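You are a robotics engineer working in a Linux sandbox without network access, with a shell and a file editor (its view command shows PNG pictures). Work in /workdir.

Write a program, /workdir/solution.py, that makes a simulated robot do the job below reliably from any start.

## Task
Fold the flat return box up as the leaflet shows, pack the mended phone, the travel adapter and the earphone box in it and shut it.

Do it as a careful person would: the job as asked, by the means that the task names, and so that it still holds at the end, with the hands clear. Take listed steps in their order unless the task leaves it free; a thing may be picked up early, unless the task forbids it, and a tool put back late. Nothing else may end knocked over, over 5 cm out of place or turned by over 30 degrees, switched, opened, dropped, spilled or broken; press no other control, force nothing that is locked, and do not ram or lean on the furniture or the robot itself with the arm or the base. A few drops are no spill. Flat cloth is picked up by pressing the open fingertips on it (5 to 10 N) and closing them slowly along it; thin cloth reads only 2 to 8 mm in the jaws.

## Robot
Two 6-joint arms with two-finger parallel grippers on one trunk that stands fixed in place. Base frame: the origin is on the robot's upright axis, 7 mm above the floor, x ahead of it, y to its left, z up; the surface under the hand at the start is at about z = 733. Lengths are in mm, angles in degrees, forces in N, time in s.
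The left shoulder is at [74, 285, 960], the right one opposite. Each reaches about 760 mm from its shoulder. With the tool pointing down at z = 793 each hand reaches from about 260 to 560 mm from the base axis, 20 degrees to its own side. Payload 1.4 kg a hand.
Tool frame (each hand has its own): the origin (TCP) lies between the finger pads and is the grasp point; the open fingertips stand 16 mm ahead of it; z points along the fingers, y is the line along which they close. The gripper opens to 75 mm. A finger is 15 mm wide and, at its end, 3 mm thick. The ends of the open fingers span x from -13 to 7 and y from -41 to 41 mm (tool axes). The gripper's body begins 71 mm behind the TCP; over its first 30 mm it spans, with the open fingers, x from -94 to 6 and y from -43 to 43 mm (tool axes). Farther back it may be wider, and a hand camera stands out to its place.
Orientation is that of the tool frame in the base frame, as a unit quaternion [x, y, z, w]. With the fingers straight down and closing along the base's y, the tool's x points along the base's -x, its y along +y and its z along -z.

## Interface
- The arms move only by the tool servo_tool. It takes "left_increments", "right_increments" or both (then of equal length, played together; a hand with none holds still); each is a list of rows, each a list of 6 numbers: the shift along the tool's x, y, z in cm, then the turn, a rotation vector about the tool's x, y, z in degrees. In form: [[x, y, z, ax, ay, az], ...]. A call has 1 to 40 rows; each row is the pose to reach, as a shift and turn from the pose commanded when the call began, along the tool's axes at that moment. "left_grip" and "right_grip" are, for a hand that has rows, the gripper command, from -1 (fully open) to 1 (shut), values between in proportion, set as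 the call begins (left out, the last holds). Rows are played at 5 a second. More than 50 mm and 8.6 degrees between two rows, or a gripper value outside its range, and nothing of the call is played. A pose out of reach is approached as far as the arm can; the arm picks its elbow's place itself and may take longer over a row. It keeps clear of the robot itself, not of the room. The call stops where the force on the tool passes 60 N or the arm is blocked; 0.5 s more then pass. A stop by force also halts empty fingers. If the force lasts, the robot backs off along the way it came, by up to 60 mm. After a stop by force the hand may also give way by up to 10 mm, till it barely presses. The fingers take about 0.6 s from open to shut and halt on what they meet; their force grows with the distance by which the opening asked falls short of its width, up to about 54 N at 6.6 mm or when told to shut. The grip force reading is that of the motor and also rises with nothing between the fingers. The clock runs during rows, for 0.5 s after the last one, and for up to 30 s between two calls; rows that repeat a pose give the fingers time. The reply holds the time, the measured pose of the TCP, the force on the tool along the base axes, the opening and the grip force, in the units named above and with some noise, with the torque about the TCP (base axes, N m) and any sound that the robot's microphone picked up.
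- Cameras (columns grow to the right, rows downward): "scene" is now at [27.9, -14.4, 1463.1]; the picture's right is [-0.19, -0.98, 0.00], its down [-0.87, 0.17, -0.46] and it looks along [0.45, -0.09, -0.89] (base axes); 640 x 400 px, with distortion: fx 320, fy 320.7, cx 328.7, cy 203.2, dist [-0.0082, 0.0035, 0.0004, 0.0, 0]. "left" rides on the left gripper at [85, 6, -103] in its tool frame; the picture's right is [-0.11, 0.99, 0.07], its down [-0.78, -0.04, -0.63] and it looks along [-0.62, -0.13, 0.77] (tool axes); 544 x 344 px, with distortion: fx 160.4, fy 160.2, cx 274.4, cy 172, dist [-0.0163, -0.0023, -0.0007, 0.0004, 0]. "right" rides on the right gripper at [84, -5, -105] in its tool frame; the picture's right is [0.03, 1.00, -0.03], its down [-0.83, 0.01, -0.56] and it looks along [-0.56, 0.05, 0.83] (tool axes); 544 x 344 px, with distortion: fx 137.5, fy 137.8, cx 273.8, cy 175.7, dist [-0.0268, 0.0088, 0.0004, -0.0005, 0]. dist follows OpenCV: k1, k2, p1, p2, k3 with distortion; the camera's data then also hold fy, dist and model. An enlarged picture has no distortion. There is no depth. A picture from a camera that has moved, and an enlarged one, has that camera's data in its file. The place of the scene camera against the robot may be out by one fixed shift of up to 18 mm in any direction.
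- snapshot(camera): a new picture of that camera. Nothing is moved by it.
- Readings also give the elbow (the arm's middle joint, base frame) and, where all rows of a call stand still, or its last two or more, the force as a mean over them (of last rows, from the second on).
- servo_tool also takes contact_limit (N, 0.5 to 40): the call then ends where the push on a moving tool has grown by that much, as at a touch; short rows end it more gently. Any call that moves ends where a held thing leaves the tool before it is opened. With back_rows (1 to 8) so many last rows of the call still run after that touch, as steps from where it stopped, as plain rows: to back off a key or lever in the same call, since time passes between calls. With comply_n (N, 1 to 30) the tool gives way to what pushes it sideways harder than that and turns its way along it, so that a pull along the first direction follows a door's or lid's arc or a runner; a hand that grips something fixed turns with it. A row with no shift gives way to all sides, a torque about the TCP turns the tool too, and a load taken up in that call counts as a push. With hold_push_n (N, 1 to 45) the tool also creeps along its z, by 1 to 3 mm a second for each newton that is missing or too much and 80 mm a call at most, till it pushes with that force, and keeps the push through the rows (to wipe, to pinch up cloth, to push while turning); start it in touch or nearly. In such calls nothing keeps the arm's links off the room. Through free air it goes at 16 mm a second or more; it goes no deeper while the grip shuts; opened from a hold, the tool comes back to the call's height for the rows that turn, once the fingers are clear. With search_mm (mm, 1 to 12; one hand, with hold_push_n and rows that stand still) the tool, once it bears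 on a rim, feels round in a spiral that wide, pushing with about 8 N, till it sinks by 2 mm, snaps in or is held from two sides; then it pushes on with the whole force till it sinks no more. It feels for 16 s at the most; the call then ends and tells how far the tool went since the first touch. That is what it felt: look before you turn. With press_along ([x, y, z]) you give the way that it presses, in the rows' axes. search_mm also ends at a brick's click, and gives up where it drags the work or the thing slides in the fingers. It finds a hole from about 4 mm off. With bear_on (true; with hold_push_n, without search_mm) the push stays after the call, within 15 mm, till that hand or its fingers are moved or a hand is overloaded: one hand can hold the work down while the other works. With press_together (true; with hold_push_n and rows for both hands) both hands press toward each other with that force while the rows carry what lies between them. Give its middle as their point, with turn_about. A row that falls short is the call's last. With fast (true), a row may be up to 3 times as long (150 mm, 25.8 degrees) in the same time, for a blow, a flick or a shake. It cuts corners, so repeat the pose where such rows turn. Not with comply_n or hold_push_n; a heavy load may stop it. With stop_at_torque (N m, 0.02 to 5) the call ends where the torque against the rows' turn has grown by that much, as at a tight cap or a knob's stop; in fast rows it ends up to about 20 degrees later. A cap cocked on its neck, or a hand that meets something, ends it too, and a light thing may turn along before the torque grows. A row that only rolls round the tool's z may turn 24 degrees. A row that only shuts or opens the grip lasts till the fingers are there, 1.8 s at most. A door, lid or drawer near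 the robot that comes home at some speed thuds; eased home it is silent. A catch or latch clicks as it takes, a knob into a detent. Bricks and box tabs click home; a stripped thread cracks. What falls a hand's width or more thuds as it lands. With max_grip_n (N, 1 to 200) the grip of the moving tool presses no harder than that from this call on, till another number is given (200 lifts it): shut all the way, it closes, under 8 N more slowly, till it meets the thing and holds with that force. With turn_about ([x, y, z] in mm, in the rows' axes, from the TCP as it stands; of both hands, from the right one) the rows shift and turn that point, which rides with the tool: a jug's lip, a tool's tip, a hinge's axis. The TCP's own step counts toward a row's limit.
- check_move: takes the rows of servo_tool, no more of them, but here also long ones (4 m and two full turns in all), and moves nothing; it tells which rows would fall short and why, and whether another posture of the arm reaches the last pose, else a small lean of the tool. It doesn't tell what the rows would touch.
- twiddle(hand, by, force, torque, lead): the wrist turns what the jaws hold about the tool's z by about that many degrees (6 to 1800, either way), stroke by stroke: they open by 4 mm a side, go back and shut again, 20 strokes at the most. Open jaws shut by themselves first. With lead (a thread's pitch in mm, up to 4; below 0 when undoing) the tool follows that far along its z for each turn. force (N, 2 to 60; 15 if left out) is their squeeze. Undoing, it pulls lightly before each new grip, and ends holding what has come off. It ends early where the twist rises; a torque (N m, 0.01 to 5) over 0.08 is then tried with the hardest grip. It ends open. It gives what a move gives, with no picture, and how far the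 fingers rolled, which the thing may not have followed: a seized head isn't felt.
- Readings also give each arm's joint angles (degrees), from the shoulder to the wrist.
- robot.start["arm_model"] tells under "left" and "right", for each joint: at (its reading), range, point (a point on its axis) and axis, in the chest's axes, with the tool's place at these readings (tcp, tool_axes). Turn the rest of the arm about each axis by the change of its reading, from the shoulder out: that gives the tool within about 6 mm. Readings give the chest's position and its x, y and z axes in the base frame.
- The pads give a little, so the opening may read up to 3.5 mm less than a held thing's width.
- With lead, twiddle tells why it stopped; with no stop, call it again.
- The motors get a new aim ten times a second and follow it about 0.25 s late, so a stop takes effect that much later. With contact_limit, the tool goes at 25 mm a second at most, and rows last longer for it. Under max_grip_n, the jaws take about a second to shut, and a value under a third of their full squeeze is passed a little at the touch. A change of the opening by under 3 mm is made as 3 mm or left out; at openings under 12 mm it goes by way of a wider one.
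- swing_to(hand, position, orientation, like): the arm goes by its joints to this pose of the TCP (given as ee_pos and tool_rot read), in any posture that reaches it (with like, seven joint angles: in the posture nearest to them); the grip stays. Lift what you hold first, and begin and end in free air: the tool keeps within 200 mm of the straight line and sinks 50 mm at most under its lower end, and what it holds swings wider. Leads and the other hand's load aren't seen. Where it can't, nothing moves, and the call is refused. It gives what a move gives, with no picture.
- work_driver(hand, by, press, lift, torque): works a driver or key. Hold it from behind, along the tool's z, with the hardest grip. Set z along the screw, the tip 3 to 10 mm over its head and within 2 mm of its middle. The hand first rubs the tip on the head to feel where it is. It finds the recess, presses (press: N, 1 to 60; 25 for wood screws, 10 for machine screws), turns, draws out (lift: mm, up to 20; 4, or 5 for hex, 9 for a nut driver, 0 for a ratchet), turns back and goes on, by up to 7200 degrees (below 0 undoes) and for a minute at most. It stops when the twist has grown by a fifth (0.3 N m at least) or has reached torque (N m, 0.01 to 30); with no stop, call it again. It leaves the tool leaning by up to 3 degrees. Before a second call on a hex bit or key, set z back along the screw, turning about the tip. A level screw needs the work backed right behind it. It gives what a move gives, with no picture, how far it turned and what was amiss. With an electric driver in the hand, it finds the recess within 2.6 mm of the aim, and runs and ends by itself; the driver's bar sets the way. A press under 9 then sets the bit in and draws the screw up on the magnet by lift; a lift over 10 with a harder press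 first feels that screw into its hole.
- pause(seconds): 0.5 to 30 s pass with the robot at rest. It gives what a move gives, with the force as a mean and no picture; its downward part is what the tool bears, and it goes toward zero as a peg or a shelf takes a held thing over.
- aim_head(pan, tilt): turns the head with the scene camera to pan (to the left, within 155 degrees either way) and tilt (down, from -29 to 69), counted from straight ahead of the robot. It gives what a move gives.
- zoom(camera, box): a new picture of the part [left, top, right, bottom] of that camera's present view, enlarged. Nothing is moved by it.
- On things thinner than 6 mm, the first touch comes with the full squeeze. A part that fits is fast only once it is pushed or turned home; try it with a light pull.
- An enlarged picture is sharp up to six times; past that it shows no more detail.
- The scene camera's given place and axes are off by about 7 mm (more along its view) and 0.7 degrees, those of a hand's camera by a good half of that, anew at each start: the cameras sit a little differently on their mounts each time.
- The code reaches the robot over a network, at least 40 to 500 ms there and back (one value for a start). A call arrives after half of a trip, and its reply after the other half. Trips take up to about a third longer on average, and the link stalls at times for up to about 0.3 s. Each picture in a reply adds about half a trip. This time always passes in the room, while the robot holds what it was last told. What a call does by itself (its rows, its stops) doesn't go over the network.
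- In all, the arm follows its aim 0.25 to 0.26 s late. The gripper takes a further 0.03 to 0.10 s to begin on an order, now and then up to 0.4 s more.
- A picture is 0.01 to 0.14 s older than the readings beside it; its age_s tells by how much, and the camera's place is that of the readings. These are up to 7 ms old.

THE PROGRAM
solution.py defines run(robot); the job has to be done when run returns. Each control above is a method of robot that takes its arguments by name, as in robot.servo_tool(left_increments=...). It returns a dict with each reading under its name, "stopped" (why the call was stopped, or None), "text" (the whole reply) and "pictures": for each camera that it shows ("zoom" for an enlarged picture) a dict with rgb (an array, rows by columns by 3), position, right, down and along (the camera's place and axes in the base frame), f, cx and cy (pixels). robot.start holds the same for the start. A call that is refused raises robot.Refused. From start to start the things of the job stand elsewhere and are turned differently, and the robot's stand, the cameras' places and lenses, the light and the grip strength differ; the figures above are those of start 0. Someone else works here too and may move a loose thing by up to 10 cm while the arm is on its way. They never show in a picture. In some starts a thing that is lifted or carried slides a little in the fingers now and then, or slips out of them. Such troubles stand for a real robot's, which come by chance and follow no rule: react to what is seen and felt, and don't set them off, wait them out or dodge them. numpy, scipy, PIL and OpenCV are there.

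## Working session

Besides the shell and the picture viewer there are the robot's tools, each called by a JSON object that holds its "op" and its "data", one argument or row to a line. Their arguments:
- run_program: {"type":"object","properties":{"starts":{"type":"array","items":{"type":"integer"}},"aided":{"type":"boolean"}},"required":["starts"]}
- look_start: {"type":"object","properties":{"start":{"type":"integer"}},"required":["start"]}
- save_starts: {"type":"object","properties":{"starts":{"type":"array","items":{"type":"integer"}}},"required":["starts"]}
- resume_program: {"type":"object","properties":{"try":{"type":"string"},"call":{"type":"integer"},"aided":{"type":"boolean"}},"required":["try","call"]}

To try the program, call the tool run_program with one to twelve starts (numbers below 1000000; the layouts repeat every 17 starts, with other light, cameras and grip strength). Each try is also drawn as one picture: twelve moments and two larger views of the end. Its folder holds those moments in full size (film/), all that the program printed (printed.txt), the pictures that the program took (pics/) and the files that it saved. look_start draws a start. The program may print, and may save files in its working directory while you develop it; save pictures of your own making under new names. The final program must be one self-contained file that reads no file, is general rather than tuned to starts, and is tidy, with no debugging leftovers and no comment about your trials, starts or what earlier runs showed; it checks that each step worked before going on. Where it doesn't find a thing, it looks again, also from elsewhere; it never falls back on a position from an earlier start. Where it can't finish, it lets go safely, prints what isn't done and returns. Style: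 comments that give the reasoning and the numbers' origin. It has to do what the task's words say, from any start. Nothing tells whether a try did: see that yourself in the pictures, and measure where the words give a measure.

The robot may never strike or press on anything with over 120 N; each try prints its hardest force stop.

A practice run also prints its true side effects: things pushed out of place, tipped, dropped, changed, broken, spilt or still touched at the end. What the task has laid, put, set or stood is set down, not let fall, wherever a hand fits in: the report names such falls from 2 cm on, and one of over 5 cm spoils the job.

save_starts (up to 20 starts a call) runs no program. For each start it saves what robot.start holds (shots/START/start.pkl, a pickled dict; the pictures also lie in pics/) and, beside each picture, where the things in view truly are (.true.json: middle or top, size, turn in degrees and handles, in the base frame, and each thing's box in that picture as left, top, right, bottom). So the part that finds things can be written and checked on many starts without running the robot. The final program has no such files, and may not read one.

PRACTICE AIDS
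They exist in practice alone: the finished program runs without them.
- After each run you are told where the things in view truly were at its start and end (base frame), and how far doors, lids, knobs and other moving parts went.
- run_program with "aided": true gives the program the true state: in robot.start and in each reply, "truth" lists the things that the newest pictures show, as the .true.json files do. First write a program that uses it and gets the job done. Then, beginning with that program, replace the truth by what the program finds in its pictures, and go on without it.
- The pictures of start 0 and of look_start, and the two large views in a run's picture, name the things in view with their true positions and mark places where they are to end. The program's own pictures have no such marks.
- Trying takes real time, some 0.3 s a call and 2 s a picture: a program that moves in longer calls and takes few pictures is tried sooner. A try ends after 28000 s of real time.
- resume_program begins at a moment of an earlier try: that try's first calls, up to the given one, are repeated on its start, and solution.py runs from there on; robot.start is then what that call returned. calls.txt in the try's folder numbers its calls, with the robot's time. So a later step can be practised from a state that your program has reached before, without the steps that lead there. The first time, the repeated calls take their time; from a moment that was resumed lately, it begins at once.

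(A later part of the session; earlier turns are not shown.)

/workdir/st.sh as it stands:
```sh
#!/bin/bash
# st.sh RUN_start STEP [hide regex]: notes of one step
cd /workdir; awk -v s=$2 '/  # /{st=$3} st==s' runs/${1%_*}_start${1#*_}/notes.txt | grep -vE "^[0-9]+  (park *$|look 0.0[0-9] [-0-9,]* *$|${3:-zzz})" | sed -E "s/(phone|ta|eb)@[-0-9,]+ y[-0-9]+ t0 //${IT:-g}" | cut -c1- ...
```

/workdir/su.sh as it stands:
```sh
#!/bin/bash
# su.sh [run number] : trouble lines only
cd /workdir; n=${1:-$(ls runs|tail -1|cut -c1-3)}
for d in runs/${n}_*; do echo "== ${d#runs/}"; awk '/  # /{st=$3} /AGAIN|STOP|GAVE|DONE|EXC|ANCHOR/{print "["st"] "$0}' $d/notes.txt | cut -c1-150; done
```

{"op": "run_program", "data": {
  "starts": [92,94,95,96,87,97],
  "aided": true
}}

```text
start 92: the program ran to its end; ended at 1200 s after 517 calls; force stops 0; side effects: none; picture: runs/130_start92/film.png
truly, at the start (base frame, mm): flat return box middle [437.0, 18.0, 733.0], turned -103.0 degrees; mended phone middle [503.0, 202.0, 740.0], turned 167.0 degrees; flat return box inside top [439.0, 18.0, 734.0], turned -103.0 degrees; travel adapter middle [687.0, -179.0, 742.0], turned -153.0 degrees; earphone box middle [605.0, -236.0, 741.0], turned -75.0 degrees; flat return box wall top middle [316.0, 47.0, 733.0], turned to -0.0 degrees (shut 90.0, open 0.0); flat return box inner wall middle [290.0, 53.0, 733.0], turned to -0.0 degrees (shut 90.0, open 0.0); flat return box left front ear middle [369.0, 153.0, 733.0], turned to -0.0 degrees (shut 90.0, open 0.0); flat return box front wall middle [343.0, 40.0, 733.0], turned to -0.0 degrees (shut 90.0, open 0.0); flat return box right front ear middle [316.0, -73.0, 733.0], turned to -0.0 degrees (shut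 90.0, open 0.0); flat return box left side middle [464.0, 131.0, 733.0], turned to 0.0 degrees (shut 90.0, open 0.0); flat return box right side middle [411.0, -95.0, 733.0], turned to 0.0 degrees (shut 90.0, open 0.0); flat return box right back ear middle [504.0, -117.0, 733.0], turned to 0.0 degrees (shut 90.0, open 0.0); flat return box left back ear middle [557.0, 109.0, 733.0], turned to 0.0 degrees (shut 90.0, open 0.0); blue charging lead middle [435.0, 321.0, 734.0]; flat return box back wall middle [531.0, -4.0, 733.0], turned to -0.0 degrees (shut 90.0, open 0.0)
truly, at the end (base frame, mm): flat return box middle [412.0, 94.0, 733.0], turned -91.0 degrees; flat return box inside top [414.0, 93.0, 734.0], turned -91.0 degrees; green charging lead middle [430.0, 409.0, 734.0]; blue charging lead middle [435.0, 321.0, 734.0]; flat return box left side middle [414.0, 185.0, 757.0], turned to 89.8 degrees (shut 90.0, open 0.0); flat return box left lid wing middle [419.0, 179.0, 761.0], turned to 94.1 degrees (shut 90.0, open 0.0); flat return box wall top middle [343.0, 95.0, 782.0], turned to 84.5 degrees (shut 90.0, open 0.0); flat return box front wall middle [340.0, 95.0, 757.0], turned to 89.4 degrees (shut 90.0, open 0.0); flat return box inner wall middle [347.0, 95.0, 758.0], turned to 94.7 degrees (shut 90.0, open 0.0); flat return box lid flap middle [352.0, 95.0, 757.0], turned to 85.4 degrees (shut 90.0, open 0.0); wide blue plug middle [524.0, 399.0, 736.0], turned -72.0 degrees; wide green plug middle [518.0, 488.0, 736.0], turned -80.0 degrees; narrow green plug middle [542.0, 365.0, 735.0], turned -68.0 degrees; flat return box lid middle [419.0, 93.0, 780.0], turned to 94.3 degrees (shut 90.0, open 0.0); narrow blue plug middle [549.0, 280.0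, 735.0], turned -90.0 degrees; flat return box back wall middle [484.0, 92.0, 757.0], turned to 87.6 degrees (shut 90.0, open 0.0)
truly, parts that move: flat return box wall top turns from 90 (shut) to 0 (open) degrees: -0 at the start, -0 to 98.6 on the way, 84.5 at the end; flat return box inner wall turns from 90 (shut) to 0 (open) degrees: -0 at the start, -0 to 109.3 on the way, 94.7 at the end; flat return box left front ear turns from 90 (shut) to 0 (open) degrees: -0 at the start, -76.4 to 150.3 on the way, 89.6 at the end; flat return box front wall turns from 90 (shut) to 0 (open) degrees: -0 at the start, -0 to 90.6 on the way, 89.4 at the end; flat return box right front ear turns from 90 (shut) to 0 (open) degrees: -0 at the start, -76.5 to 149.3 on the way, 89.6 at the end; flat return box left side turns from 90 (shut) to 0 (open) degrees: 0 at the start, 0 to 160.4 on the way, 89.8 at the end; flat return box right side turns from 90 (shut) to 0 (open) degrees: 0 at the start, 0 to 160.4 on the way, 90.7 at the end; flat return box right back ear turns from 90 (shut) to 0 (open) degrees: 0 at the start, -76.5 to 148.3 on the way, 89.5 at the end

start 94: the program ran to its end; ended at 1168 s after 499 calls; force stops 0; side effects: none; picture: runs/130_start94/film.png
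truly, at the start (base frame, mm): flat return box middle [459.0, 4.0, 743.0], turned -90.0 degrees; mended phone middle [354.0, 244.0, 750.0], turned -31.0 degrees; flat return box inside top [461.0, 4.0, 745.0], turned -90.0 degrees; travel adapter middle [520.0, -229.0, 753.0], turned 150.0 degrees; earphone box middle [326.0, -193.0, 753.0], turned 164.0 degrees; flat return box left front ear middle [362.0, 120.0, 743.0], turned to -0.0 degrees (shut 90.0, open 0.0); flat return box right front ear middle [361.0, -112.0, 743.0], turned to -0.0 degrees (shut 90.0, open 0.0); flat return box inner wall middle [307.0, 5.0, 743.0], turned to -0.0 degrees (shut 90.0, open 0.0); flat return box wall top middle [335.0, 5.0, 743.0], turned to -0.0 degrees (shut 90.0, open 0.0); flat return box front wall middle [363.0, 4.0, 743.0], turned to -0.0 degrees (shut 90.0, open 0.0); flat return box left side middle [460.0, 120.0, 743.0], turned to 0.0 degrees (shut 90.0, open 0.0); flat return box right side middle [458.0, -112.0, 743.0], turned to 0.0 degrees (shut 90.0, open 0.0); narrow blue plug middle [384.0, 331.0, 746.0], turned -88.0 degrees; flat return box left back ear middle [555.0, 119.0, 743.0], turned to 0.0 degrees (shut 90.0, open 0.0); flat return box right back ear middle [554.0, -113.0, 743.0], turned to 0.0 degrees (shut 90.0, open 0.0); flat return box back wall middle [555.0, 3.0, 743.0], turned to -0.0 degrees (shut 90.0, open 0.0)
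truly, at the end (base frame, mm): flat return box middle [406.0, 64.0, 743.0], turned -88.0 degrees; flat return box inside top [407.0, 64.0, 745.0], turned -88.0 degrees; blue charging lead middle [295.0, 396.0, 744.0]; green charging lead middle [301.0, 492.0, 744.0]; narrow blue plug middle [384.0, 331.0, 746.0], turned -88.0 degrees; wide blue plug middle [409.0, 458.0, 746.0], turned -74.0 degrees; flat return box left side middle [403.0, 156.0, 768.0], turned to 90.0 degrees (shut 90.0, open 0.0); flat return box left lid wing middle [408.0, 150.0, 771.0], turned to 93.8 degrees (shut 90.0, open 0.0); flat return box wall top middle [337.0, 62.0, 792.0], turned to 91.3 degrees (shut 90.0, open 0.0); flat return box front wall middle [334.0, 62.0, 768.0], turned to 89.4 degrees (shut 90.0, open 0.0); flat return box inner wall middle [341.0, 62.0, 768.0], turned to 87.8 degrees (shut 90.0, open 0.0); flat return box lid flap middle [345.0, 62.0, 767.0], turned to 85.1 degrees (shut 90.0, open 0.0); flat return box lid middle [413.0, 64.0, 790.0], turned to 94.6 degrees (shut 90.0, open 0.0); charger switch middle [530.0, 593.0, 805.0], slid to 0.0 (shut 0.0, open 14.0); flat return box back wall middle [478.0, 66.0, 768.0], turned to 87.6 degrees (shut 90.0, open 0.0); flat return box right side middle [408.0, -27.0, 768.0], turned to 90.9 degrees (shut 90.0, open 0.0)
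truly, parts that move: flat return box left front ear turns from 90 (shut) to 0 (open) degrees: -0 at the start, -76.7 to 151.3 on the way, 89.6 at the end; flat return box right front ear turns from 90 (shut) to 0 (open) degrees: -0 at the start, -76.4 to 149.9 on the way, 89.6 at the end; flat return box inner wall turns from 90 (shut) to 0 (open) degrees: -0 at the start, -0 to 106.6 on the way, 87.8 at the end; flat return box wall top turns from 90 (shut) to 0 (open) degrees: -0 at the start, -0 to 98.3 on the way, 91.3 at the end; flat return box front wall turns from 90 (shut) to 0 (open) degrees: -0 at the start, -0 to 90.6 on the way, 89.4 at the end; flat return box left side turns from 90 (shut) to 0 (open) degrees: 0 at the start, 0 to 160.4 on the way, 90 at the end; flat return box right side turns from 90 (shut) to 0 (open) degrees: 0 at the start, 0 to 160.4 on the way, 90.9 at the end; flat return box left back ear turns from 90 (shut) to 0 (open) degrees: 0 at the start, -76.6 to 146.3 on the way, 89.4 at the end

start 95: the program ran to its end; ended at 814 s after 326 calls; force stops 0; side effects: none; picture: runs/130_start95/film.png
truly, at the start (base frame, mm): flat return box middle [434.0, -66.0, 748.0], turned 84.0 degrees; mended phone middle [362.0, 169.0, 755.0], turned 157.0 degrees; flat return box inside top [432.0, -66.0, 750.0], turned 84.0 degrees; travel adapter middle [319.0, -244.0, 757.0], turned -5.0 degrees; earphone box middle [388.0, -363.0, 757.0], turned 171.0 degrees; flat return box right lid wing middle [257.0, 60.0, 748.0], turned to 0.0 degrees (shut 90.0, open 0.0); flat return box lid middle [248.0, -45.0, 748.0], turned to -0.0 degrees (shut 90.0, open 0.0); flat return box right back ear middle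 [352.0, 60.0, 748.0], turned to 0.0 degrees (shut 90.0, open 0.0); flat return box left back ear middle [326.0, -171.0, 748.0], turned to 0.0 degrees (shut 90.0, open 0.0); flat return box back wall middle [338.0, -55.0, 748.0], turned to -0.0 degrees (shut 90.0, open 0.0); flat return box left lid wing middle [233.0, -150.0, 748.0], turned to 0.0 degrees (shut 90.0, open 0.0); flat return box lid flap middle [162.0, -36.0, 748.0], turned to -0.0 degrees (shut 90.0, open 0.0); flat return box left side middle [421.0, -181.0, 748.0], turned to 0.0 degrees (shut 90.0, open 0.0); flat return box right side middle [447.0, 50.0, 748.0], turned to 0.0 degrees (shut 90.0, open 0.0); narrow blue plug middle [418.0, 206.0, 750.0], turned -115.0 degrees; flat return box left front ear middle [518.0, -192.0, 748.0], turned to -0.0 degrees (shut 90.0, open 0.0)
truly, at the end (base frame, mm): flat return box middle [465.0, -26.0, 748.0], turned -94.0 degrees; mended phone middle [362.0, 169.0, 755.0], turned 157.0 degrees; flat return box inside top [466.0, -26.0, 750.0], turned -94.0 degrees; travel adapter middle [544.0, -282.0, 757.0], turned 43.0 degrees; earphone box middle [388.0, -363.0, 757.0], turned 171.0 degrees; green charging lead middle [324.0, 472.0, 749.0]; blue charging lead middle [318.0, 275.0, 749.0]; narrow green plug middle [391.0, 408.0, 750.0], turned -139.0 degrees; wide blue plug middle [417.0, 337.0, 751.0], turned -63.0 degrees; wide green plug middle [440.0, 447.0, 751.0], turned -110.0 degrees; narrow blue plug middle [418.0, 206.0, 750.0], turned -115.0 degrees; flat return box right front ear middle [392.0, -83.0, 772.0], turned to 88.8 degrees (shut 90.0, open 0.0); charger switch middle [585.0, 470.0, 809.0], slid to 0.0 (shut 0.0, open 14.0);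 flat return box right side middle [459.0, -117.0, 773.0], turned to 90.5 degrees (shut 90.0, open 0.0); flat return box inner wall middle [339.0, -18.0, 805.0], turned to 1.4 degrees (shut 90.0, open 0.0); flat return box left front ear middle [398.0, 43.0, 775.0], turned to 85.3 degrees (shut 90.0, open 0.0)
truly, parts that move: flat return box right lid wing turns from 90 (shut) to 0 (open) degrees: 0 at the start, 0 to 0.2 on the way, 0.2 at the end; flat return box lid turns from 90 (shut) to 0 (open) degrees: -0 at the start, -0.1 to 4.2 on the way, -0 at the end; flat return box right back ear turns from 90 (shut) to 0 (open) degrees: 0 at the start, -76.5 to 149 on the way, 86.4 at the end; flat return box left back ear turns from 90 (shut) to 0 (open) degrees: 0 at the start, -78.4 to 151.5 on the way, 89.5 at the end; flat return box back wall turns from 90 (shut) to 0 (open) degrees: -0 at the start, -0.1 to 4.6 on the way, 0 at the end; flat return box left lid wing turns from 90 (shut) to 0 (open) degrees: 0 at the start, 0 to 0 on the way, 0 at the end; flat return box lid flap turns from 90 (shut) to 0 (open) degrees: -0 at the start, -0 to -0 on the way, -0 at the end; flat return box left side turns from 90 (shut) to 0 (open) degrees: 0 at the start, 0 to 160.9 on the way, 85.2 at the end

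start 96: the program ran to its end; ended at 1237 s after 523 calls; force stops 0; side effects: none; picture: runs/130_start96/film.png
truly, at the start (base frame, mm): flat return box middle [421.0, -94.0, 750.0], turned -89.0 degrees; mended phone middle [589.0, 217.0, 757.0], turned -1.0 degrees; flat return box inside top [423.0, -94.0, 752.0], turned -89.0 degrees; travel adapter middle [514.0, -287.0, 759.0], turned -6.0 degrees; earphone box middle [317.0, -340.0, 759.0], turned 3.0 degrees; flat return box left front ear middle [322.0, 20.0, 750.0], turned to -0.0 degrees (shut 90.0, open 0.0); flat return box inner wall middle [270.0, -97.0, 750.0], turned to -0.0 degrees (shut 90.0, open 0.0); flat return box wall top middle [297.0, -96.0, 750.0], turned to -0.0 degrees (shut 90.0, open 0.0); flat return box left side middle [419.0, 22.0, 750.0], turned to 0.0 degrees (shut 90.0, open 0.0); flat return box front wall middle [325.0, -96.0, 750.0], turned to -0.0 degrees (shut 90.0, open 0.0); flat return box right front ear middle [326.0, -212.0, 750.0], turned to -0.0 degrees (shut 90.0, open 0.0); flat return box right side middle [424.0, -210.0, 750.0], turned to 0.0 degrees (shut 90.0, open 0.0); flat return box left back ear middle [515.0, 24.0, 750.0], turned to 0.0 degrees (shut 90.0, open 0.0); flat return box back wall middle [518.0, -92.0, 750.0], turned to -0.0 degrees (shut 90.0, open 0.0); flat return box right back ear middle [519.0, -208.0, 750.0], turned to 0.0 degrees (shut 90.0, open 0.0); flat return box left lid wing middle [609.0, 15.0, 750.0], turned to 0.0 degrees (shut 90.0, open 0.0)
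truly, at the end (base frame, mm): flat return box middle [390.0, 11.0, 750.0], turned -88.0 degrees; flat return box inside top [391.0, 11.0, 752.0], turned -88.0 degrees; blue charging lead middle [397.0, 369.0, 751.0]; green charging lead middle [346.0, 507.0, 751.0]; narrow green plug middle [456.0, 434.0, 752.0], turned -118.0 degrees; narrow blue plug middle [490.0, 355.0, 752.0], turned -71.0 degrees; wide blue plug middle [511.0, 406.0, 753.0], turned -80.0 degrees; flat return box left side middle [387.0, 102.0, 775.0], turned to 90.0 degrees (shut 90.0, open 0.0); flat return box left lid wing middle [392.0, 96.0, 777.0], turned to 94.2 degrees (shut 90.0, open 0.0); flat return box right side middle [393.0, -81.0, 775.0], turned to 89.9 degrees (shut 90.0, open 0.0); flat return box right lid wing middle [397.0, -76.0, 777.0], turned to 92.0 degrees (shut 90.0, open 0.0); flat return box wall top middle [321.0, 8.0, 799.0], turned to 91.1 degrees (shut 90.0, open 0.0); flat return box front wall middle [318.0, 8.0, 775.0], turned to 89.4 degrees (shut 90.0, open 0.0); flat return box inner wall middle [325.0, 9.0, 775.0], turned to 88.1 degrees (shut 90.0, open 0.0); flat return box lid flap middle [330.0, 9.0, 772.0], turned to 84.4 degrees (shut 90.0, open 0.0); flat return box right back ear middle [460.0, -51.0, 775.0], turned to 89.4 degrees (shut 90.0, open 0.0)
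truly, parts that move: flat return box left front ear turns from 90 (shut) to 0 (open) degrees: -0 at the start, -75.9 to 150.2 on the way, 89.6 at the end; flat return box inner wall turns from 90 (shut) to 0 (open) degrees: -0 at the start, -0 to 108 on the way, 88.1 at the end; flat return box wall top turns from 90 (shut) to 0 (open) degrees: -0 at the start, -0.2 to 98.3 on the way, 91.1 at the end; flat return box left side turns from 90 (shut) to 0 (open) degrees: 0 at the start, 0 to 160.2 on the way, 90 at the end; flat return box front wall turns from 90 (shut) to 0 (open) degrees: -0 at the start, -0 to 90.6 on the way, 89.4 at the end; flat return box right front ear turns from 90 (shut) to 0 (open) degrees: -0 at the start, -75.4 to 152.7 on the way, 89.6 at the end; flat return box right side turns from 90 (shut) to 0 (open) degrees: 0 at the start, 0 to 160 on the way, 89.9 at the end; flat return box left back ear turns from 90 (shut) to 0 (open) degrees: 0 at the start, -75.8 to 148.6 on the way, 89.4 at the end

start 87: the program ran to its end; ended at 1183 s after 540 calls; force stops 0; side effects: none; picture: runs/130_start87/film.png
truly, at the start (base frame, mm): flat return box middle [473.0, -197.0, 738.0], turned -112.0 degrees; mended phone middle [441.0, 160.0, 746.0], turned -11.0 degrees; flat return box inside top [474.0, -197.0, 740.0], turned -112.0 degrees; travel adapter middle [414.0, -424.0, 747.0], turned -8.0 degrees; earphone box middle [538.0, -420.0, 748.0], turned 22.0 degrees; flat return box inner wall middle [332.0, -141.0, 738.0], turned to -0.0 degrees (shut 90.0, open 0.0); flat return box left front ear middle [424.0, -53.0, 738.0], turned to -0.0 degrees (shut 90.0, open 0.0); flat return box wall top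 middle [357.0, -151.0, 738.0], turned to -0.0 degrees (shut 90.0, open 0.0); flat return box right front ear middle [339.0, -269.0, 738.0], turned to -0.0 degrees (shut 90.0, open 0.0); flat return box front wall middle [383.0, -161.0, 738.0], turned to -0.0 degrees (shut 90.0, open 0.0); flat return box right side middle [430.0, -305.0, 738.0], turned to 0.0 degrees (shut 90.0, open 0.0); flat return box right back ear middle [519.0, -340.0, 738.0], turned to 0.0 degrees (shut 90.0, open 0.0); flat return box left side middle [515.0, -89.0, 738.0], turned to 0.0 degrees (shut 90.0, open 0.0); blue charging lead middle [446.0, 239.0, 739.0]; flat return box back wall middle [562.0, -232.0, 738.0], turned to -0.0 degrees (shut 90.0, open 0.0); flat return box right lid wing middle [611.0, -365.0, 738.0], turned to 0.0 degrees (shut 90.0, open 0.0)
truly, at the end (base frame, mm): flat return box middle [411.0, 50.0, 738.0], turned -92.0 degrees; green charging lead middle [457.0, 358.0, 739.0]; blue charging lead middle [446.0, 239.0, 739.0]; flat return box left side middle [414.0, 142.0, 763.0], turned to 89.9 degrees (shut 90.0, open 0.0); flat return box left lid wing middle [419.0, 135.0, 767.0], turned to 95.4 degrees (shut 90.0, open 0.0); wide green plug middle [540.0, 412.0, 741.0], turned -91.0 degrees; wide blue plug middle [531.0, 247.0, 741.0], turned -127.0 degrees; flat return box wall top middle [343.0, 52.0, 787.0], turned to 90.7 degrees (shut 90.0, open 0.0); flat return box front wall middle [340.0, 52.0, 763.0], turned to 89.4 degrees (shut 90.0, open 0.0); flat return box inner wall middle [347.0, 52.0, 763.0], turned to 88.4 degrees (shut 90.0, open 0.0); flat return box lid flap middle [351.0, 52.0, 763.0], turned to 85.4 degrees (shut 90.0, open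 0.0); narrow green plug middle [576.0, 321.0, 741.0], turned -111.0 degrees; flat return box lid middle [419.0, 50.0, 785.0], turned to 94.3 degrees (shut 90.0, open 0.0); narrow blue plug middle [561.0, 218.0, 741.0], turned -92.0 degrees; flat return box right side middle [409.0, -42.0, 763.0], turned to 89.7 degrees (shut 90.0, open 0.0); flat return box right front ear middle [341.0, -10.0, 763.0], turned to 89.6 degrees (shut 90.0, open 0.0)
truly, parts that move: flat return box inner wall turns from 90 (shut) to 0 (open) degrees: -0 at the start, -0 to 106 on the way, 88.4 at the end; flat return box left front ear turns from 90 (shut) to 0 (open) degrees: -0 at the start, -76 to 151.9 on the way, 89.6 at the end; flat return box wall top turns from 90 (shut) to 0 (open) degrees: -0 at the start, -0 to 98.4 on the way, 90.7 at the end; flat return box right front ear turns from 90 (shut) to 0 (open) degrees: -0 at the start, -76.4 to 151.6 on the way, 89.6 at the end; flat return box front wall turns from 90 (shut) to 0 (open) degrees: -0 at the start, -0 to 90.6 on the way, 89.4 at the end; flat return box right side turns from 90 (shut) to 0 (open) degrees: 0 at the start, 0 to 160.3 on the way, 89.7 at the end; flat return box right back ear turns from 90 (shut) to 0 (open) degrees: 0 at the start, -76.3 to 151.3 on the way, 89.4 at the end; flat return box left side turns from 90 (shut) to 0 (open) degrees: 0 at the start, 0 to 160.2 on the way, 89.9 at the end

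start 97: the program ran to its end; ended at 1259 s after 502 calls; force stops 0; side effects: none; picture: runs/130_start97/film.png
truly, at the start (base frame, mm): flat return box middle [414.0, -1.0, 746.0], turned -96.0 degrees; mended phone middle [294.0, 243.0, 752.0], turned -109.0 degrees; flat return box inside top [416.0, -1.0, 747.0], turned -96.0 degrees; travel adapter middle [595.0, -258.0, 755.0], turned -102.0 degrees; earphone box middle [371.0, -306.0, 754.0], turned 121.0 degrees; flat return box left front ear middle [328.0, 124.0, 746.0], turned to -0.0 degrees (shut 90.0, open 0.0); flat return box front wall middle [318.0, 9.0, 746.0], turned to -0.0 degrees (shut 90.0, open 0.0); flat return box wall top middle [291.0, 11.0, 746.0], turned to -0.0 degrees (shut 90.0, open 0.0); flat return box inner wall middle [263.0, 14.0, 746.0], turned to -0.0 degrees (shut 90.0, open 0.0); flat return box left side middle [425.0, 115.0, 746.0], turned to 0.0 degrees (shut 90.0, open 0.0); flat return box right front ear middle [306.0, -107.0, 746.0], turned to -0.0 degrees (shut 90.0, open 0.0); flat return box left back ear middle [521.0, 105.0, 746.0], turned to 0.0 degrees (shut 90.0, open 0.0); flat return box back wall middle [510.0, -10.0, 746.0], turned to -0.0 degrees (shut 90.0, open 0.0); flat return box right side middle [403.0, -116.0, 746.0], turned to 0.0 degrees (shut 90.0, open 0.0); narrow blue plug middle [388.0, 301.0, 748.0], turned -113.0 degrees; flat return box right back ear middle [498.0, -125.0, 746.0], turned to 0.0 degrees (shut 90.0, open 0.0)
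truly, at the end (base frame, mm): flat return box middle [411.0, -8.0, 746.0], turned -88.0 degrees; blue charging lead middle [310.0, 362.0, 747.0]; green charging lead middle [351.0, 409.0, 749.0]; narrow blue plug middle [388.0, 301.0, 748.0], turned -113.0 degrees; wide blue plug middle [422.0, 397.0, 749.0], turned -59.0 degrees; narrow green plug middle [429.0, 503.0, 748.0], turned -29.0 degrees; flat return box left side middle [408.0, 83.0, 771.0], turned to 90.0 degrees (shut 90.0, open 0.0); flat return box right side middle [413.0, -100.0, 771.0], turned to 90.5 degrees (shut 90.0, open 0.0); flat return box left lid wing middle [412.0, 76.0, 777.0], turned to 98.3 degrees (shut 90.0, open 0.0); flat return box right lid wing middle [417.0, -94.0, 776.0], turned to 92.5 degrees (shut 90.0, open 0.0); charger switch middle [529.0, 576.0, 807.0], slid to 0.0 (shut 0.0, open 14.0); flat return box wall top middle [342.0, -10.0, 795.0], turned to 93.0 degrees (shut 90.0, open 0.0); flat return box left back ear middle [477.0, 58.0, 770.0], turned to 89.4 degrees (shut 90.0, open 0.0); flat return box front wall middle [339.0, -10.0, 771.0], turned to 89.4 degrees (shut 90.0, open 0.0); flat return box lid flap middle [350.0, -10.0, 775.0], turned to 87.0 degrees (shut 90.0, open 0.0); flat return box inner wall middle [346.0, -10.0, 771.0], turned to 86.1 degrees (shut 90.0, open 0.0)
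truly, parts that move: flat return box left front ear turns from 90 (shut) to 0 (open) degrees: -0 at the start, -77.6 to 146.7 on the way, 89.6 at the end; flat return box front wall turns from 90 (shut) to 0 (open) degrees: -0 at the start, -0 to 90.6 on the way, 89.4 at the end; flat return box wall top turns from 90 (shut) to 0 (open) degrees: -0 at the start, -0 to 97.9 on the way, 93 at the end; flat return box inner wall turns from 90 (shut) to 0 (open) degrees: -0 at the start, -0 to 108.5 on the way, 86.1 at the end; flat return box left side turns from 90 (shut) to 0 (open) degrees: 0 at the start, 0 to 160.7 on the way, 90 at the end; flat return box right front ear turns from 90 (shut) to 0 (open) degrees: -0 at the start, -76.1 to 150 on the way, 89.6 at the end; flat return box left back ear turns from 90 (shut) to 0 (open) degrees: 0 at the start, -77.5 to 150.5 on the way, 89.4 at the end; flat return box back wall turns from 90 (shut) to 0 (open) degrees: -0 at the start, -0.2 to 90.5 on the way, 87.4 at the end
```

```bash
cd /workdir && ./su.sh 130; ./st.sh 130_95 7 | head -90; ls runs/130_start95/ck*
```

```text
== 130_start87
[16] 537 DONE
== 130_start92
[6] 156 AGAIN ear_in it did not hold
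[16] 514 DONE
== 130_start94
[16] 496 DONE
== 130_start95
[6] 193 AGAIN ear_in it did not hold
[7] 223 AGAIN front_up it did not hold
[7] 261 AGAIN front_up the finger has slipped over the card's edge
[7] 325 AGAIN front_up the front wall has not closed between the jaws
[7] 325 GAVE UP 7 rolling the front wall over
== 130_start96
[14] 386 AGAIN pack the travel adapter is not in the fingers
[16] 520 DONE
== 130_start97
[14] 379 AGAIN pack the travel adapter is not in the fingers
[16] 499 DONE
202  # 7 front_up 435,-23,0
206  hold r -31,36,0 F 0,-5,31 BOX -2,3,0 
211  open l -179,59,2 F -5,0,10 w14 BOX 9,1,1 
212  bear l -176,60,3 F -11,1,8 w14 BOX 9,1,1 
213  lift l -166,66,8 F -10,1,-1 w13 BOX 15,2,-1 
217  open l -175,67,2 F -5,0,9 w14 BOX 19,3,-2 
218  bear l -162,70,3 F -8,1,4 w14 BOX 20,3,-2 
219  lift l -97,55,36 F 1,-1,0 w14 BOX 25,4,-5 
221  let go l -105,56,55 F 1,-1,-2 w14 BOX 25,4,-5 
223 LOOK! 0.03 -5,-1,0 front 0/0 top 12/1
223 AGAIN front_up it did not hold
226  park BOX 3,0,0 
230  pinch r -3,-92,24 F 1,0,2 w2 BOX 4,-2,0 
231  brought r -3,-92,24 F 1,1,5 w2 BOX 4,0,0 
235  park BOX 4,0,0 
236  look 0.01 -3,0,0 ls 100/92 rs 90/91
239  look 0.01 -2,0,0 front 0/0 top 1/1 inner 3/1
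242  hold r -28,35,0 F -1,-6,30 BOX 2,5,0 
247  open l -178,61,2 F -5,1,9 w14 BOX 11,2,1 
248  bear l -174,62,3 F -14,0,7 w14 BOX 11,2,1 
249  lift l -160,71,10 F -10,2,-2 w13 BOX 20,3,-2 
253  open l -171,65,2 F -5,2,12 w14 BOX 23,4,-3 
254  bear l -157,68,3 F -10,1,7 w14 BOX 24,4,-3 
254 AT front_up:1247 pry_front:1910 bear_on_edge:1863
259  park BOX 27,3,-4 
260 LOOK! 0.04 -7,0,0 front 0/0 top 2/1 inner 12/1
260  park BOX 7,0,0 
261 AGAIN front_up the finger has slipped over the card's edge
261  park BOX 7,0,0 
265  pinch r 0,-92,29 F -1,-1,1 w2 BOX 7,-1,0 
266  brought r 0,-91,29 F 1,1,4 w2 BOX 7,-2,-1 
270  park BOX 7,-2,-1 
271  look 0.01 -3,1,0 ls 100/92 rs 90/91
274  look 0.01 -1,1,0 front 0/0 top 0/1 inner 3/1
277  hold r -31,37,-1 F -2,-6,31 BOX 2,4,0 
282  open l -178,60,2 F -6,0,11 w14 BOX 11,3,1 
283  bear l -174,62,3 F -14,0,8 w14 BOX 11,3,1 
284  lift l -161,70,8 F -10,3,0 w13 top=2 BOX 19,3,-2 
288  open l -173,66,2 F -4,1,9 w14 BOX 20,3,-3 
289  bear l -160,68,3 F -12,3,7 w13 BOX 20,3,-3 
290  lift l -158,68,8 F -13,0,-1 w13 inner=3 BOX 20,4,-3 
291  lift l -94,65,91 F -1,1,1 w14 front=9 top=20 inner=-0 BOX 20,4,-3 
293  let go l -113,67,102 F 1,0,0 w14 BOX 20,4,-3 
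295  look 0.02 -1,-1,0 front 4/9 top 26/20
299  hold r 20,-39,2 F 0,-4,31 
302  front up l -94,55,84 F -3,0,-1 front=57 top=35 inner=6 BOX 3,0,0 
303  roll l -97,55,85 F -2,0,-1 w30 front=65 BOX 3,0,0 
304  roll l -95,55,85 F -3,0,0 w64 front=75 BOX 3,1,0 
305  roll l -62,56,83 F -1,1,0 w64 front=64 top=25 inner=3 BOX 3,1,0 
306  roll l -64,61,60 F -4,1,2 w64 front=60 BOX 3,1,0 
307  roll l -71,67,34 F -3,1,0 w61 front=52 BOX 3,1,0 
308  roll l -70,66,25 F -2,0,1 w50 front=59 BOX 3,1,0 
309  roll l -70,67,15 F -4,1,1 w43 front=61 BOX 3,1,0 
310  roll l -75,67,13 F -6,-1,6 w34 top=23 inner=-0 BOX 4,2,1 
311  roll l -82,68,7 F -5,1,22 w34 front=57 top=29 BOX 4,2,1 
312  squeeze l -80,66,11 F -4,3,4 w34 front=60 top=26 ls=89 BOX 4,2,1 
313  squeeze l -79,66,12 F -4,2,4 w34 lfe=86 BOX 4,2,1 
314  squeeze l -79,66,12 F -4,2,2 w34 ls=87 BOX 4,2,1 
315  squeeze l -79,66,12 F -4,2,4 w34 BOX 4,2,1 
316  squeeze l -79,66,12 F -4,3,2 w34 BOX 4,2,1 
317 AT front_up:1254 click_home:1727
322  park front=37 top=21 BOX 5,2,1 
323 LOOK! 0.13 -1,1,0 front 33/37 top 15/21 inner 43/1
324 LOOK! 0.11 0,1,0 front 29/37 top 47/21 inner 14/1
325 AGAIN front_up the front wall has not closed between the jaws
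325 GAVE UP 7 rolling the front wall over
326  end 
runs/130_start95/ck_01_68.txt
runs/130_start95/ck_02_93.txt
runs/130_start95/ck_03_120.txt
runs/130_start95/ck_04_164.txt
runs/130_start95/ck_05_173.txt
runs/130_start95/ck_06_184.txt
runs/130_start95/ck_07_202.txt
runs/130_start95/ck_07_326.txt
```

```bash
cd /workdir && ./st.sh 129_95 7 | head -75; ./st.sh 129_92 7 | head -36;  ./st.sh 129_96 7 | head -18
```

```text
195  # 7 front_up 436,-26,0
199  hold r -31,36,0 F -1,-7,30 BOX -3,3,0 
204  open l -165,59,5 F -7,0,9 w29 
205  bear l -163,60,6 F -8,1,9 w29 
206  lift l -159,62,7 F -6,-2,-2 w29 
207  lift l -156,65,12 F -7,1,-2 w29 front=2 BOX 3,2,-1 
208  lift l -155,65,20 F -9,1,1 w29 front=5 top=4 inner=4 BOX 3,2,-1 
209  lift l -153,65,26 F -9,1,1 w29 front=7 top=6 BOX 3,2,-1 
210  lift l -150,65,33 F -7,2,1 w29 front=9 top=8 inner=8 BOX 3,2,-1 
211  lift l -148,65,39 F -7,2,1 w29 front=11 BOX 3,2,-1 
212  lift l -141,63,46 F -1,0,-1 w28 front=0 top=-0 inner=-0 BOX 3,2,-1 
213  lift l -105,48,62 F 0,1,0 w28 BOX 3,2,-1 
216  let go l -113,51,81 F 1,-1,0 w28 BOX 3,2,-1 
218  look 0.01 0,-2,-1 front 0/1 top 0/-1
218 AGAIN front_up it did not hold
221  look 0.01 1,1,0 front 0/1 top 0/-1 inner 0/-0
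225  open l -166,58,5 F -6,0,9 w29 
226  bear l -162,59,6 F -7,1,6 w29 
227  lift l -158,60,7 F -7,0,-1 w29 
228  lift l -152,64,13 F -8,2,0 w29 front=3 BOX 5,1,-2 
229  lift l -150,65,20 F -9,1,1 w29 top=4 inner=4 BOX 6,1,-2 
230  lift l -148,65,27 F -10,2,1 w29 front=6 top=7 inner=6 BOX 6,1,-2 
231  lift l -145,65,34 F -9,2,1 w29 front=9 top=9 inner=9 BOX 6,1,-2 
232  lift l -143,65,40 F -9,2,2 w29 BOX 6,1,-2 
233  lift l -141,65,44 F -7,1,0 w29 front=12 top=12 BOX 6,1,-2 
234  lift l -97,49,65 F 0,-1,0 w28 front=1 top=-1 inner=-1 BOX 6,1,-2 
237  let go l -100,48,88 F 1,0,-1 w28 BOX 6,2,-2 
239  look 0.02 0,-2,0 front 0/1 top 1/-1
239 AGAIN front_up it did not hold
246  pinch r -1,-91,28 F -1,-1,0 w2 
247  brought r -1,-91,27 F 0,1,6 w2 
252  look 0.01 0,0,0 ls 99/92 rs 91/91
255  look 0.01 0,0,0 front 0/1 top 1/-1 inner 0/-1
258  hold r -30,37,0 F -2,-6,31 BOX 1,4,0 
263  open l -164,58,5 F -6,1,7 w29 
264  bear l -161,59,6 F -8,0,6 w29 
265  lift l -154,64,7 F -8,0,-1 w29 BOX 4,2,-1 
266  lift l -147,70,12 F -9,2,-1 w29 BOX 9,2,-2 
267  lift l -144,71,19 F -9,3,1 w29 front=4 top=4 inner=3 BOX 10,3,-3 
268  lift l -142,72,25 F -9,3,2 w29 top=6 inner=6 BOX 10,3,-3 
269  lift l -139,72,32 F -9,2,2 w29 front=8 top=9 inner=8 BOX 10,3,-3 
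270  lift l -137,71,39 F -9,2,2 w29 front=10 BOX 10,3,-3 
271  lift l -134,71,44 F -7,2,0 w29 top=12 inner=11 BOX 10,3,-3 
272  lift l -96,54,61 F 1,-1,0 w28 front=1 top=-1 inner=-0 BOX 10,3,-3 
275  let go l -95,51,86 F 2,-1,0 w28 BOX 10,3,-3 
277  look 0.01 1,-1,0 front 0/1 top 0/-1
277 AGAIN front_up it did not hold
277 GAVE UP 7 rolling the front wall over
280  park BOX -3,1,0 
281  end BOX -3,1,0 
156  # 7 front_up 438,-3,0
162  pinch r -3,-91,26 F -1,0,2 w2 
163  brought r -3,-91,26 F -1,0,2 w2 
168  look 0.01 1,1,1 ls 90/90 rs 90/90
171  hold r -32,35,-2 F 0,-6,30 
176  open l -171,58,5 F -9,2,11 w28 
177  bear l -170,58,5 F -9,2,8 w28 
178  lift l -162,57,9 F -5,-1,-1 w28 
179  lift l -161,57,14 F -6,1,0 w28 front=3 
180  lift l -159,57,23 F -7,1,1 w28 front=6 top=5 inner=4 
181  lift l -156,57,30 F -8,3,1 w28 front=8 top=7 inner=6 
182  lift l -154,57,35 F -7,3,1 w28 front=10 
183  lift l -152,57,40 F -7,2,0 w28 front=12 top=10 inner=9 
184  lift l -148,57,49 F -5,1,0 w28 front=16 
185  lift l -146,57,52 F -4,-1,-1 w28 front=18 
186  lift l -142,57,60 F -4,1,0 w28 front=23 
187  lift l -139,57,65 F -4,0,0 w28 front=26 
188  lift l -134,57,71 F -4,1,-1 w28 front=30 
189  lift l -109,51,82 F 0,1,0 w28 front=8 top=-1 inner=-0 
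192  let go l -122,51,100 F 2,-1,0 w28 
194  look 0.02 0,-1,1 front 7/8 top 0/-1
198  hold r 27,-33,0 F -4,-7,29 
201  front up l -95,57,89 F -4,3,1 front=54 top=34 inner=14 
202  roll l -95,57,90 F -3,2,-1 w30 front=68 top=28 inner=11 ls=90 
203  roll l -90,54,93 F -3,2,0 w64 front=48 top=18 inner=6 
204  roll l -62,52,90 F -3,1,3 w64 front=63 top=26 inner=9 
205  roll l -51,51,81 F -3,1,9 w64 top=41 inner=15 
206  roll l -64,50,45 F -3,-2,4 w61 front=25 top=108 
207  roll l -70,50,34 F -4,-1,4 w50 front=15 top=120 inner=13 
208  roll l -71,50,26 F -5,-1,4 w44 front=12 top=136 lfe=98 rfe=98 
209  roll l -76,50,16 F -3,-1,6 w32 front=-0 top=146 lfe=94 rfe=94 
210  roll l -77,51,14 F -3,0,24 w28 inner=10 
211  squeeze l -74,49,21 F -3,0,4 w20 front=-3 top=154 inner=1 lfe=90 rfe=90 
212  squeeze l -73,50,21 F -3,1,5 w18 ls=87 
213  squeeze l -72,50,22 F -2,1,4 w17 
214  squeeze l -72,51,23 F -3,1,5 w15 top=152 inner=4 ls=85 
155  # 7 front_up 434,-3,0
161  pinch r -3,-91,26 F -1,0,1 w2 
162  brought r -3,-91,26 F 0,0,2 w2 
167  look 0.01 1,0,0 ls 91/90 rs 90/91
170  hold r -32,35,-5 F 2,-3,28 
175  open l -163,59,4 F -7,1,12 w28 
176  bear l -161,60,4 F -9,3,6 w28 
177  lift l -160,60,6 F -7,-1,0 w28 
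178  lift l -159,60,12 F -8,1,-1 w28 front=3 
179  lift l -158,60,20 F -9,1,1 w28 front=5 top=4 inner=4 
180  lift l -156,60,27 F -9,1,2 w28 top=7 inner=6 
181  lift l -153,59,33 F -8,2,1 w28 front=10 top=9 inner=8 
182  lift l -110,44,49 F 1,0,0 w28 front=0 top=-0 inner=-0 
185  let go l -114,44,71 F 2,-1,0 w28 
187  look 0.02 0,-2,0 front 0/0 top 0/-0
187 AGAIN front_up it did not hold
190  look 0.02 0,0,0 front 0/0 top 1/-0 inner 1/-0
194  open l -165,58,4 F -7,1,10 w28 
```

```bash
cd /workdir && cat src/dev.py; cat ang.py
```

```text
import pickle, time, traceback, base64, zlib, io, sys
DRY=FINE=SPOIL=False; TRIES=3; LAST=99
class Rec:
    """dev only: records calls"""
    def __init__(s, robot):
        s.r=robot; s.start=robot.start; s.Refused=robot.Refused; s.log=[]; s.truth={}; s.upd(robot.start); s.txt=[]; s.n=0; s.looks=[]; s.said=''
    def upd(s,r):
        s.seen=set()
        for t in r.get('truth') or []:
            n=t['name'].replace('flat return box ','').replace('flat return box','box'); s.truth[n]=t; s.seen.add(n)
    def __getattr__(s,n):
        f=getattr(s.r,n)
        def g(**k):
            s.n+=1; r=f(**k); s.log.append((n,k,{k:v for k,v in r.items() if k!='pictures'},s.n)); s.upd(r); return r
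        return g
    def note(s,*a):
        s.txt.append('%d '%s.n+' '.join(str(np.round(x,1).tolist()).replace(' ','') if isinstance(x,(np.ndarray,float)) else str(x) for x in a))
    def save(s):
        pickle.dump(s.log,open('log.pkl','wb')); pickle.dump(s.looks,open('looks.pkl','wb')); open('notes.txt','w').write('\n'.join(s.txt)+'\n')
TN={'front':'front wall','top':'wall top','inner':'inner wall','back':'back wall','flap':'lid flap','left wing':'left lid wing','right wing':'right lid wing','phone':'mended phone'}
I=lambda v:','.join('%d'%round(x) for x in v)
ab=lambda n:''.join(w[0] for w in n.split()) if ' ' in n else n
def boxT(J,raw=False):
    b=J.robot.truth['box']; R=rot(EZ,b['yaw']+90); t=np.radians(b['tilt']); T=pose(R,np.array(b['centre'])-R@[71.5*(1-np.cos(t)),0,1.5+71.5*np.sin(t)])
    return T if raw else J.W@T
def trueA(J):
    T=J.robot.truth; A={n:T[TN.get(n,n)]['now'] for n in FOLDS if TN.get(n,n) in T}; A['rock']=T['box']['tilt']; A['back']=A.get('back',0)-A['rock']; return A
def _zero(J):
    if 'box' in J.robot.truth: J.W=J.box@inv(boxT(J,1)); J.robot.note('blank',I(J.box[:3,3]),int(yaw_of(J.box)),'off',I(J.box[:3,3]-boxT(J,1)[:3,3]))
def _say(J,tag,a=None):
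    G=J.rig; x=[]
    if hasattr(J,'W'):
        d=inv(J.box)@boxT(J); A=trueA(J); old=J.__dict__.setdefault('_old',{}); ch={n:v for n,v in A.items() if abs(v-old.get(n,0))>2}; old.update(ch)
        off=np.r_[d[:2,3],yaw_of(d)]; x=['%s=%.0f'%(ab(n),v) for n,v in ch.items()]+(['BOX '+I(off)] if abs(off).max()>2.5 else [])
        for it in(PHONE,ADAPTER,EARPHONES):
            t=J.robot.truth.get(TN.get(it.name,it.name))
            if t:
                if np.abs(np.subtract(t['centre'],old.setdefault(it.name,t['centre']))).max()>1: x.append('%s@%s y%d t%d'%(ab(it.name),I(apply(inv(boxT(J,1)),t['centre'])),t['yaw']-yaw_of(boxT(J,1)),t['tilt'])); old[it.name]=t['centre']
    J.robot.note(' '+tag,*([a.name[0],I(J.tip(a)),'F',I(J.box[:3,:3].T@a.force)]+['w%.0f'%a.width]*int(a.width>1) if a else []),*x,G.heard[J.__dict__.get('_h',0):]); J._h=len(G.heard)
def _saw(J,scene,close,box,angles,folds,guess):
    R=J.robot; aided=hasattr(J,'W'); A=trueA(J) if aided else {}; d=inv(boxT(J) if aided else J.box)@box
    R.looks.append(dict(n=R.n,views=[(s.view.given,s.view.pose) for s in [scene]+close],pal=dict(J.palettes),box0=J.box,guess=guess,folds=folds,box=box,angles=angles,T=boxT(J) if aided else None,A=A))
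    bad=aided and (max(abs(d[0,3]),abs(d[1,3]),2*abs(yaw_of(d)))>3 or any(abs(angles[n]-A.get(n,0))>9 for n in folds))
    R.note('LOOK!' if bad else ' look','%.2f'%scene.misfit(box,angles),I([*d[:2,3],yaw_of(d)]),*['%s %.0f'%(ab(n),angles[n])+('/%.0f'%A[n] if n in A else '') for n in folds])
def _spotted(J,tag,item,match,place):
    t=J.robot.truth.get(TN.get(item.name,item.name))
    J.robot.note(' '+tag,ab(item.name),'%.2f'%match,I([*apply(inv(place)@J.W,t['centre'])[:2],(yaw_of(place)-t['yaw']+90)%180-90]) if t else I([*(inv(J.box)@place)[:2,3],yaw_of(inv(J.box)@place)]))
def _trouble(J):
    J.robot.note('AT',*[f.name+':%d'%f.lineno for f in traceback.extract_tb(sys.exc_info()[2])[1:]])
Worker.say=_say; Worker.saw=_saw; Worker.zero=_zero; Worker.spotted=_spotted; Worker.trouble=_trouble
def freeze(J,i):
    class P(pickle.Pickler):
        def persistent_id(s,o):
            if o is J.robot: return 'robot'
            if isinstance(o,type) and globals().get(o.__name__) is o and o.__name__!='Rotation': return o.__name__
            if isinstance(o,np.ndarray) and o.size>200000: return 'none'
    f=io.BytesIO(); P(f).dump((J,i,J.robot.n,J.robot.truth)); open('ck_%02d_%d.txt'%(i,J.robot.n),'w').write('\nSTATE=%r\n'%base64.b64encode(zlib.compress(f.getvalue())))
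def thaw(robot,state):
    class U(pickle.Unpickler):
        def persistent_load(s,n): return robot if n=='robot' else globals().get(n)
    J,i,robot.n,T=U(io.BytesIO(zlib.decompress(base64.b64decode(state)))).load(); robot.truth={**T,**robot.truth}; J.table.__dict__.setdefault('brown',np.uint8(J.table.taken&(PLAN[...,0]>680))); return J,i
def main(robot):
    J,first=thaw(robot,STATE) if 'STATE' in globals() else (Job(robot),0)
    for i,(what,*step) in list(enumerate(J.steps()))[first:]:
        if i>first: freeze(J,i)
        if i>LAST: break
        robot.note(' #',i,step[0].__name__,I([*J.box[:2,3],yaw_of(J.box)]))
        if J.persist(*step): robot.note('GAVE UP',i,what); break
    else: robot.note('DONE')
    J.release(); J.park(*J.rig.arms); J.zoom(J.box[:3,3]+(30,0,30),180); J.say('end'); freeze(J,i)
def run(robot):
    R=Rec(robot)
    try: main(R)
    except Exception:
        e=sys.exc_info(); R.note('EXC %r '%e[1]+' '.join(f.name+':%d'%f.lineno for f in traceback.extract_tb(e[2])))
    R.save()
"""true angles at a checkpoint: ang.py STEP runs.."""
exec(''.join(open('src/'+n+'.py').read() for n in 'kin model eyes table arm worker job dev'.split()))
import glob
class R: truth={}; n=0; note=print
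def ck(f):
    g={}; exec(open(f).read(),g); R.truth={}; return thaw(R,g['STATE'])[0]
if __name__=='__main__':
  for f in sum([sorted(glob.glob('runs/%s_*/ck_%02d*'%(a,int(sys.argv[1])))) for a in sys.argv[2:]],[]):
    J=ck(f); A=trueA(J); print(f[5:].split('/')[0],*['%s %.1f(%.0f)'%(ab(n),A[n],J.angles[n]) for n in('left side','right side','left wing','right wing','back','flap')])
```

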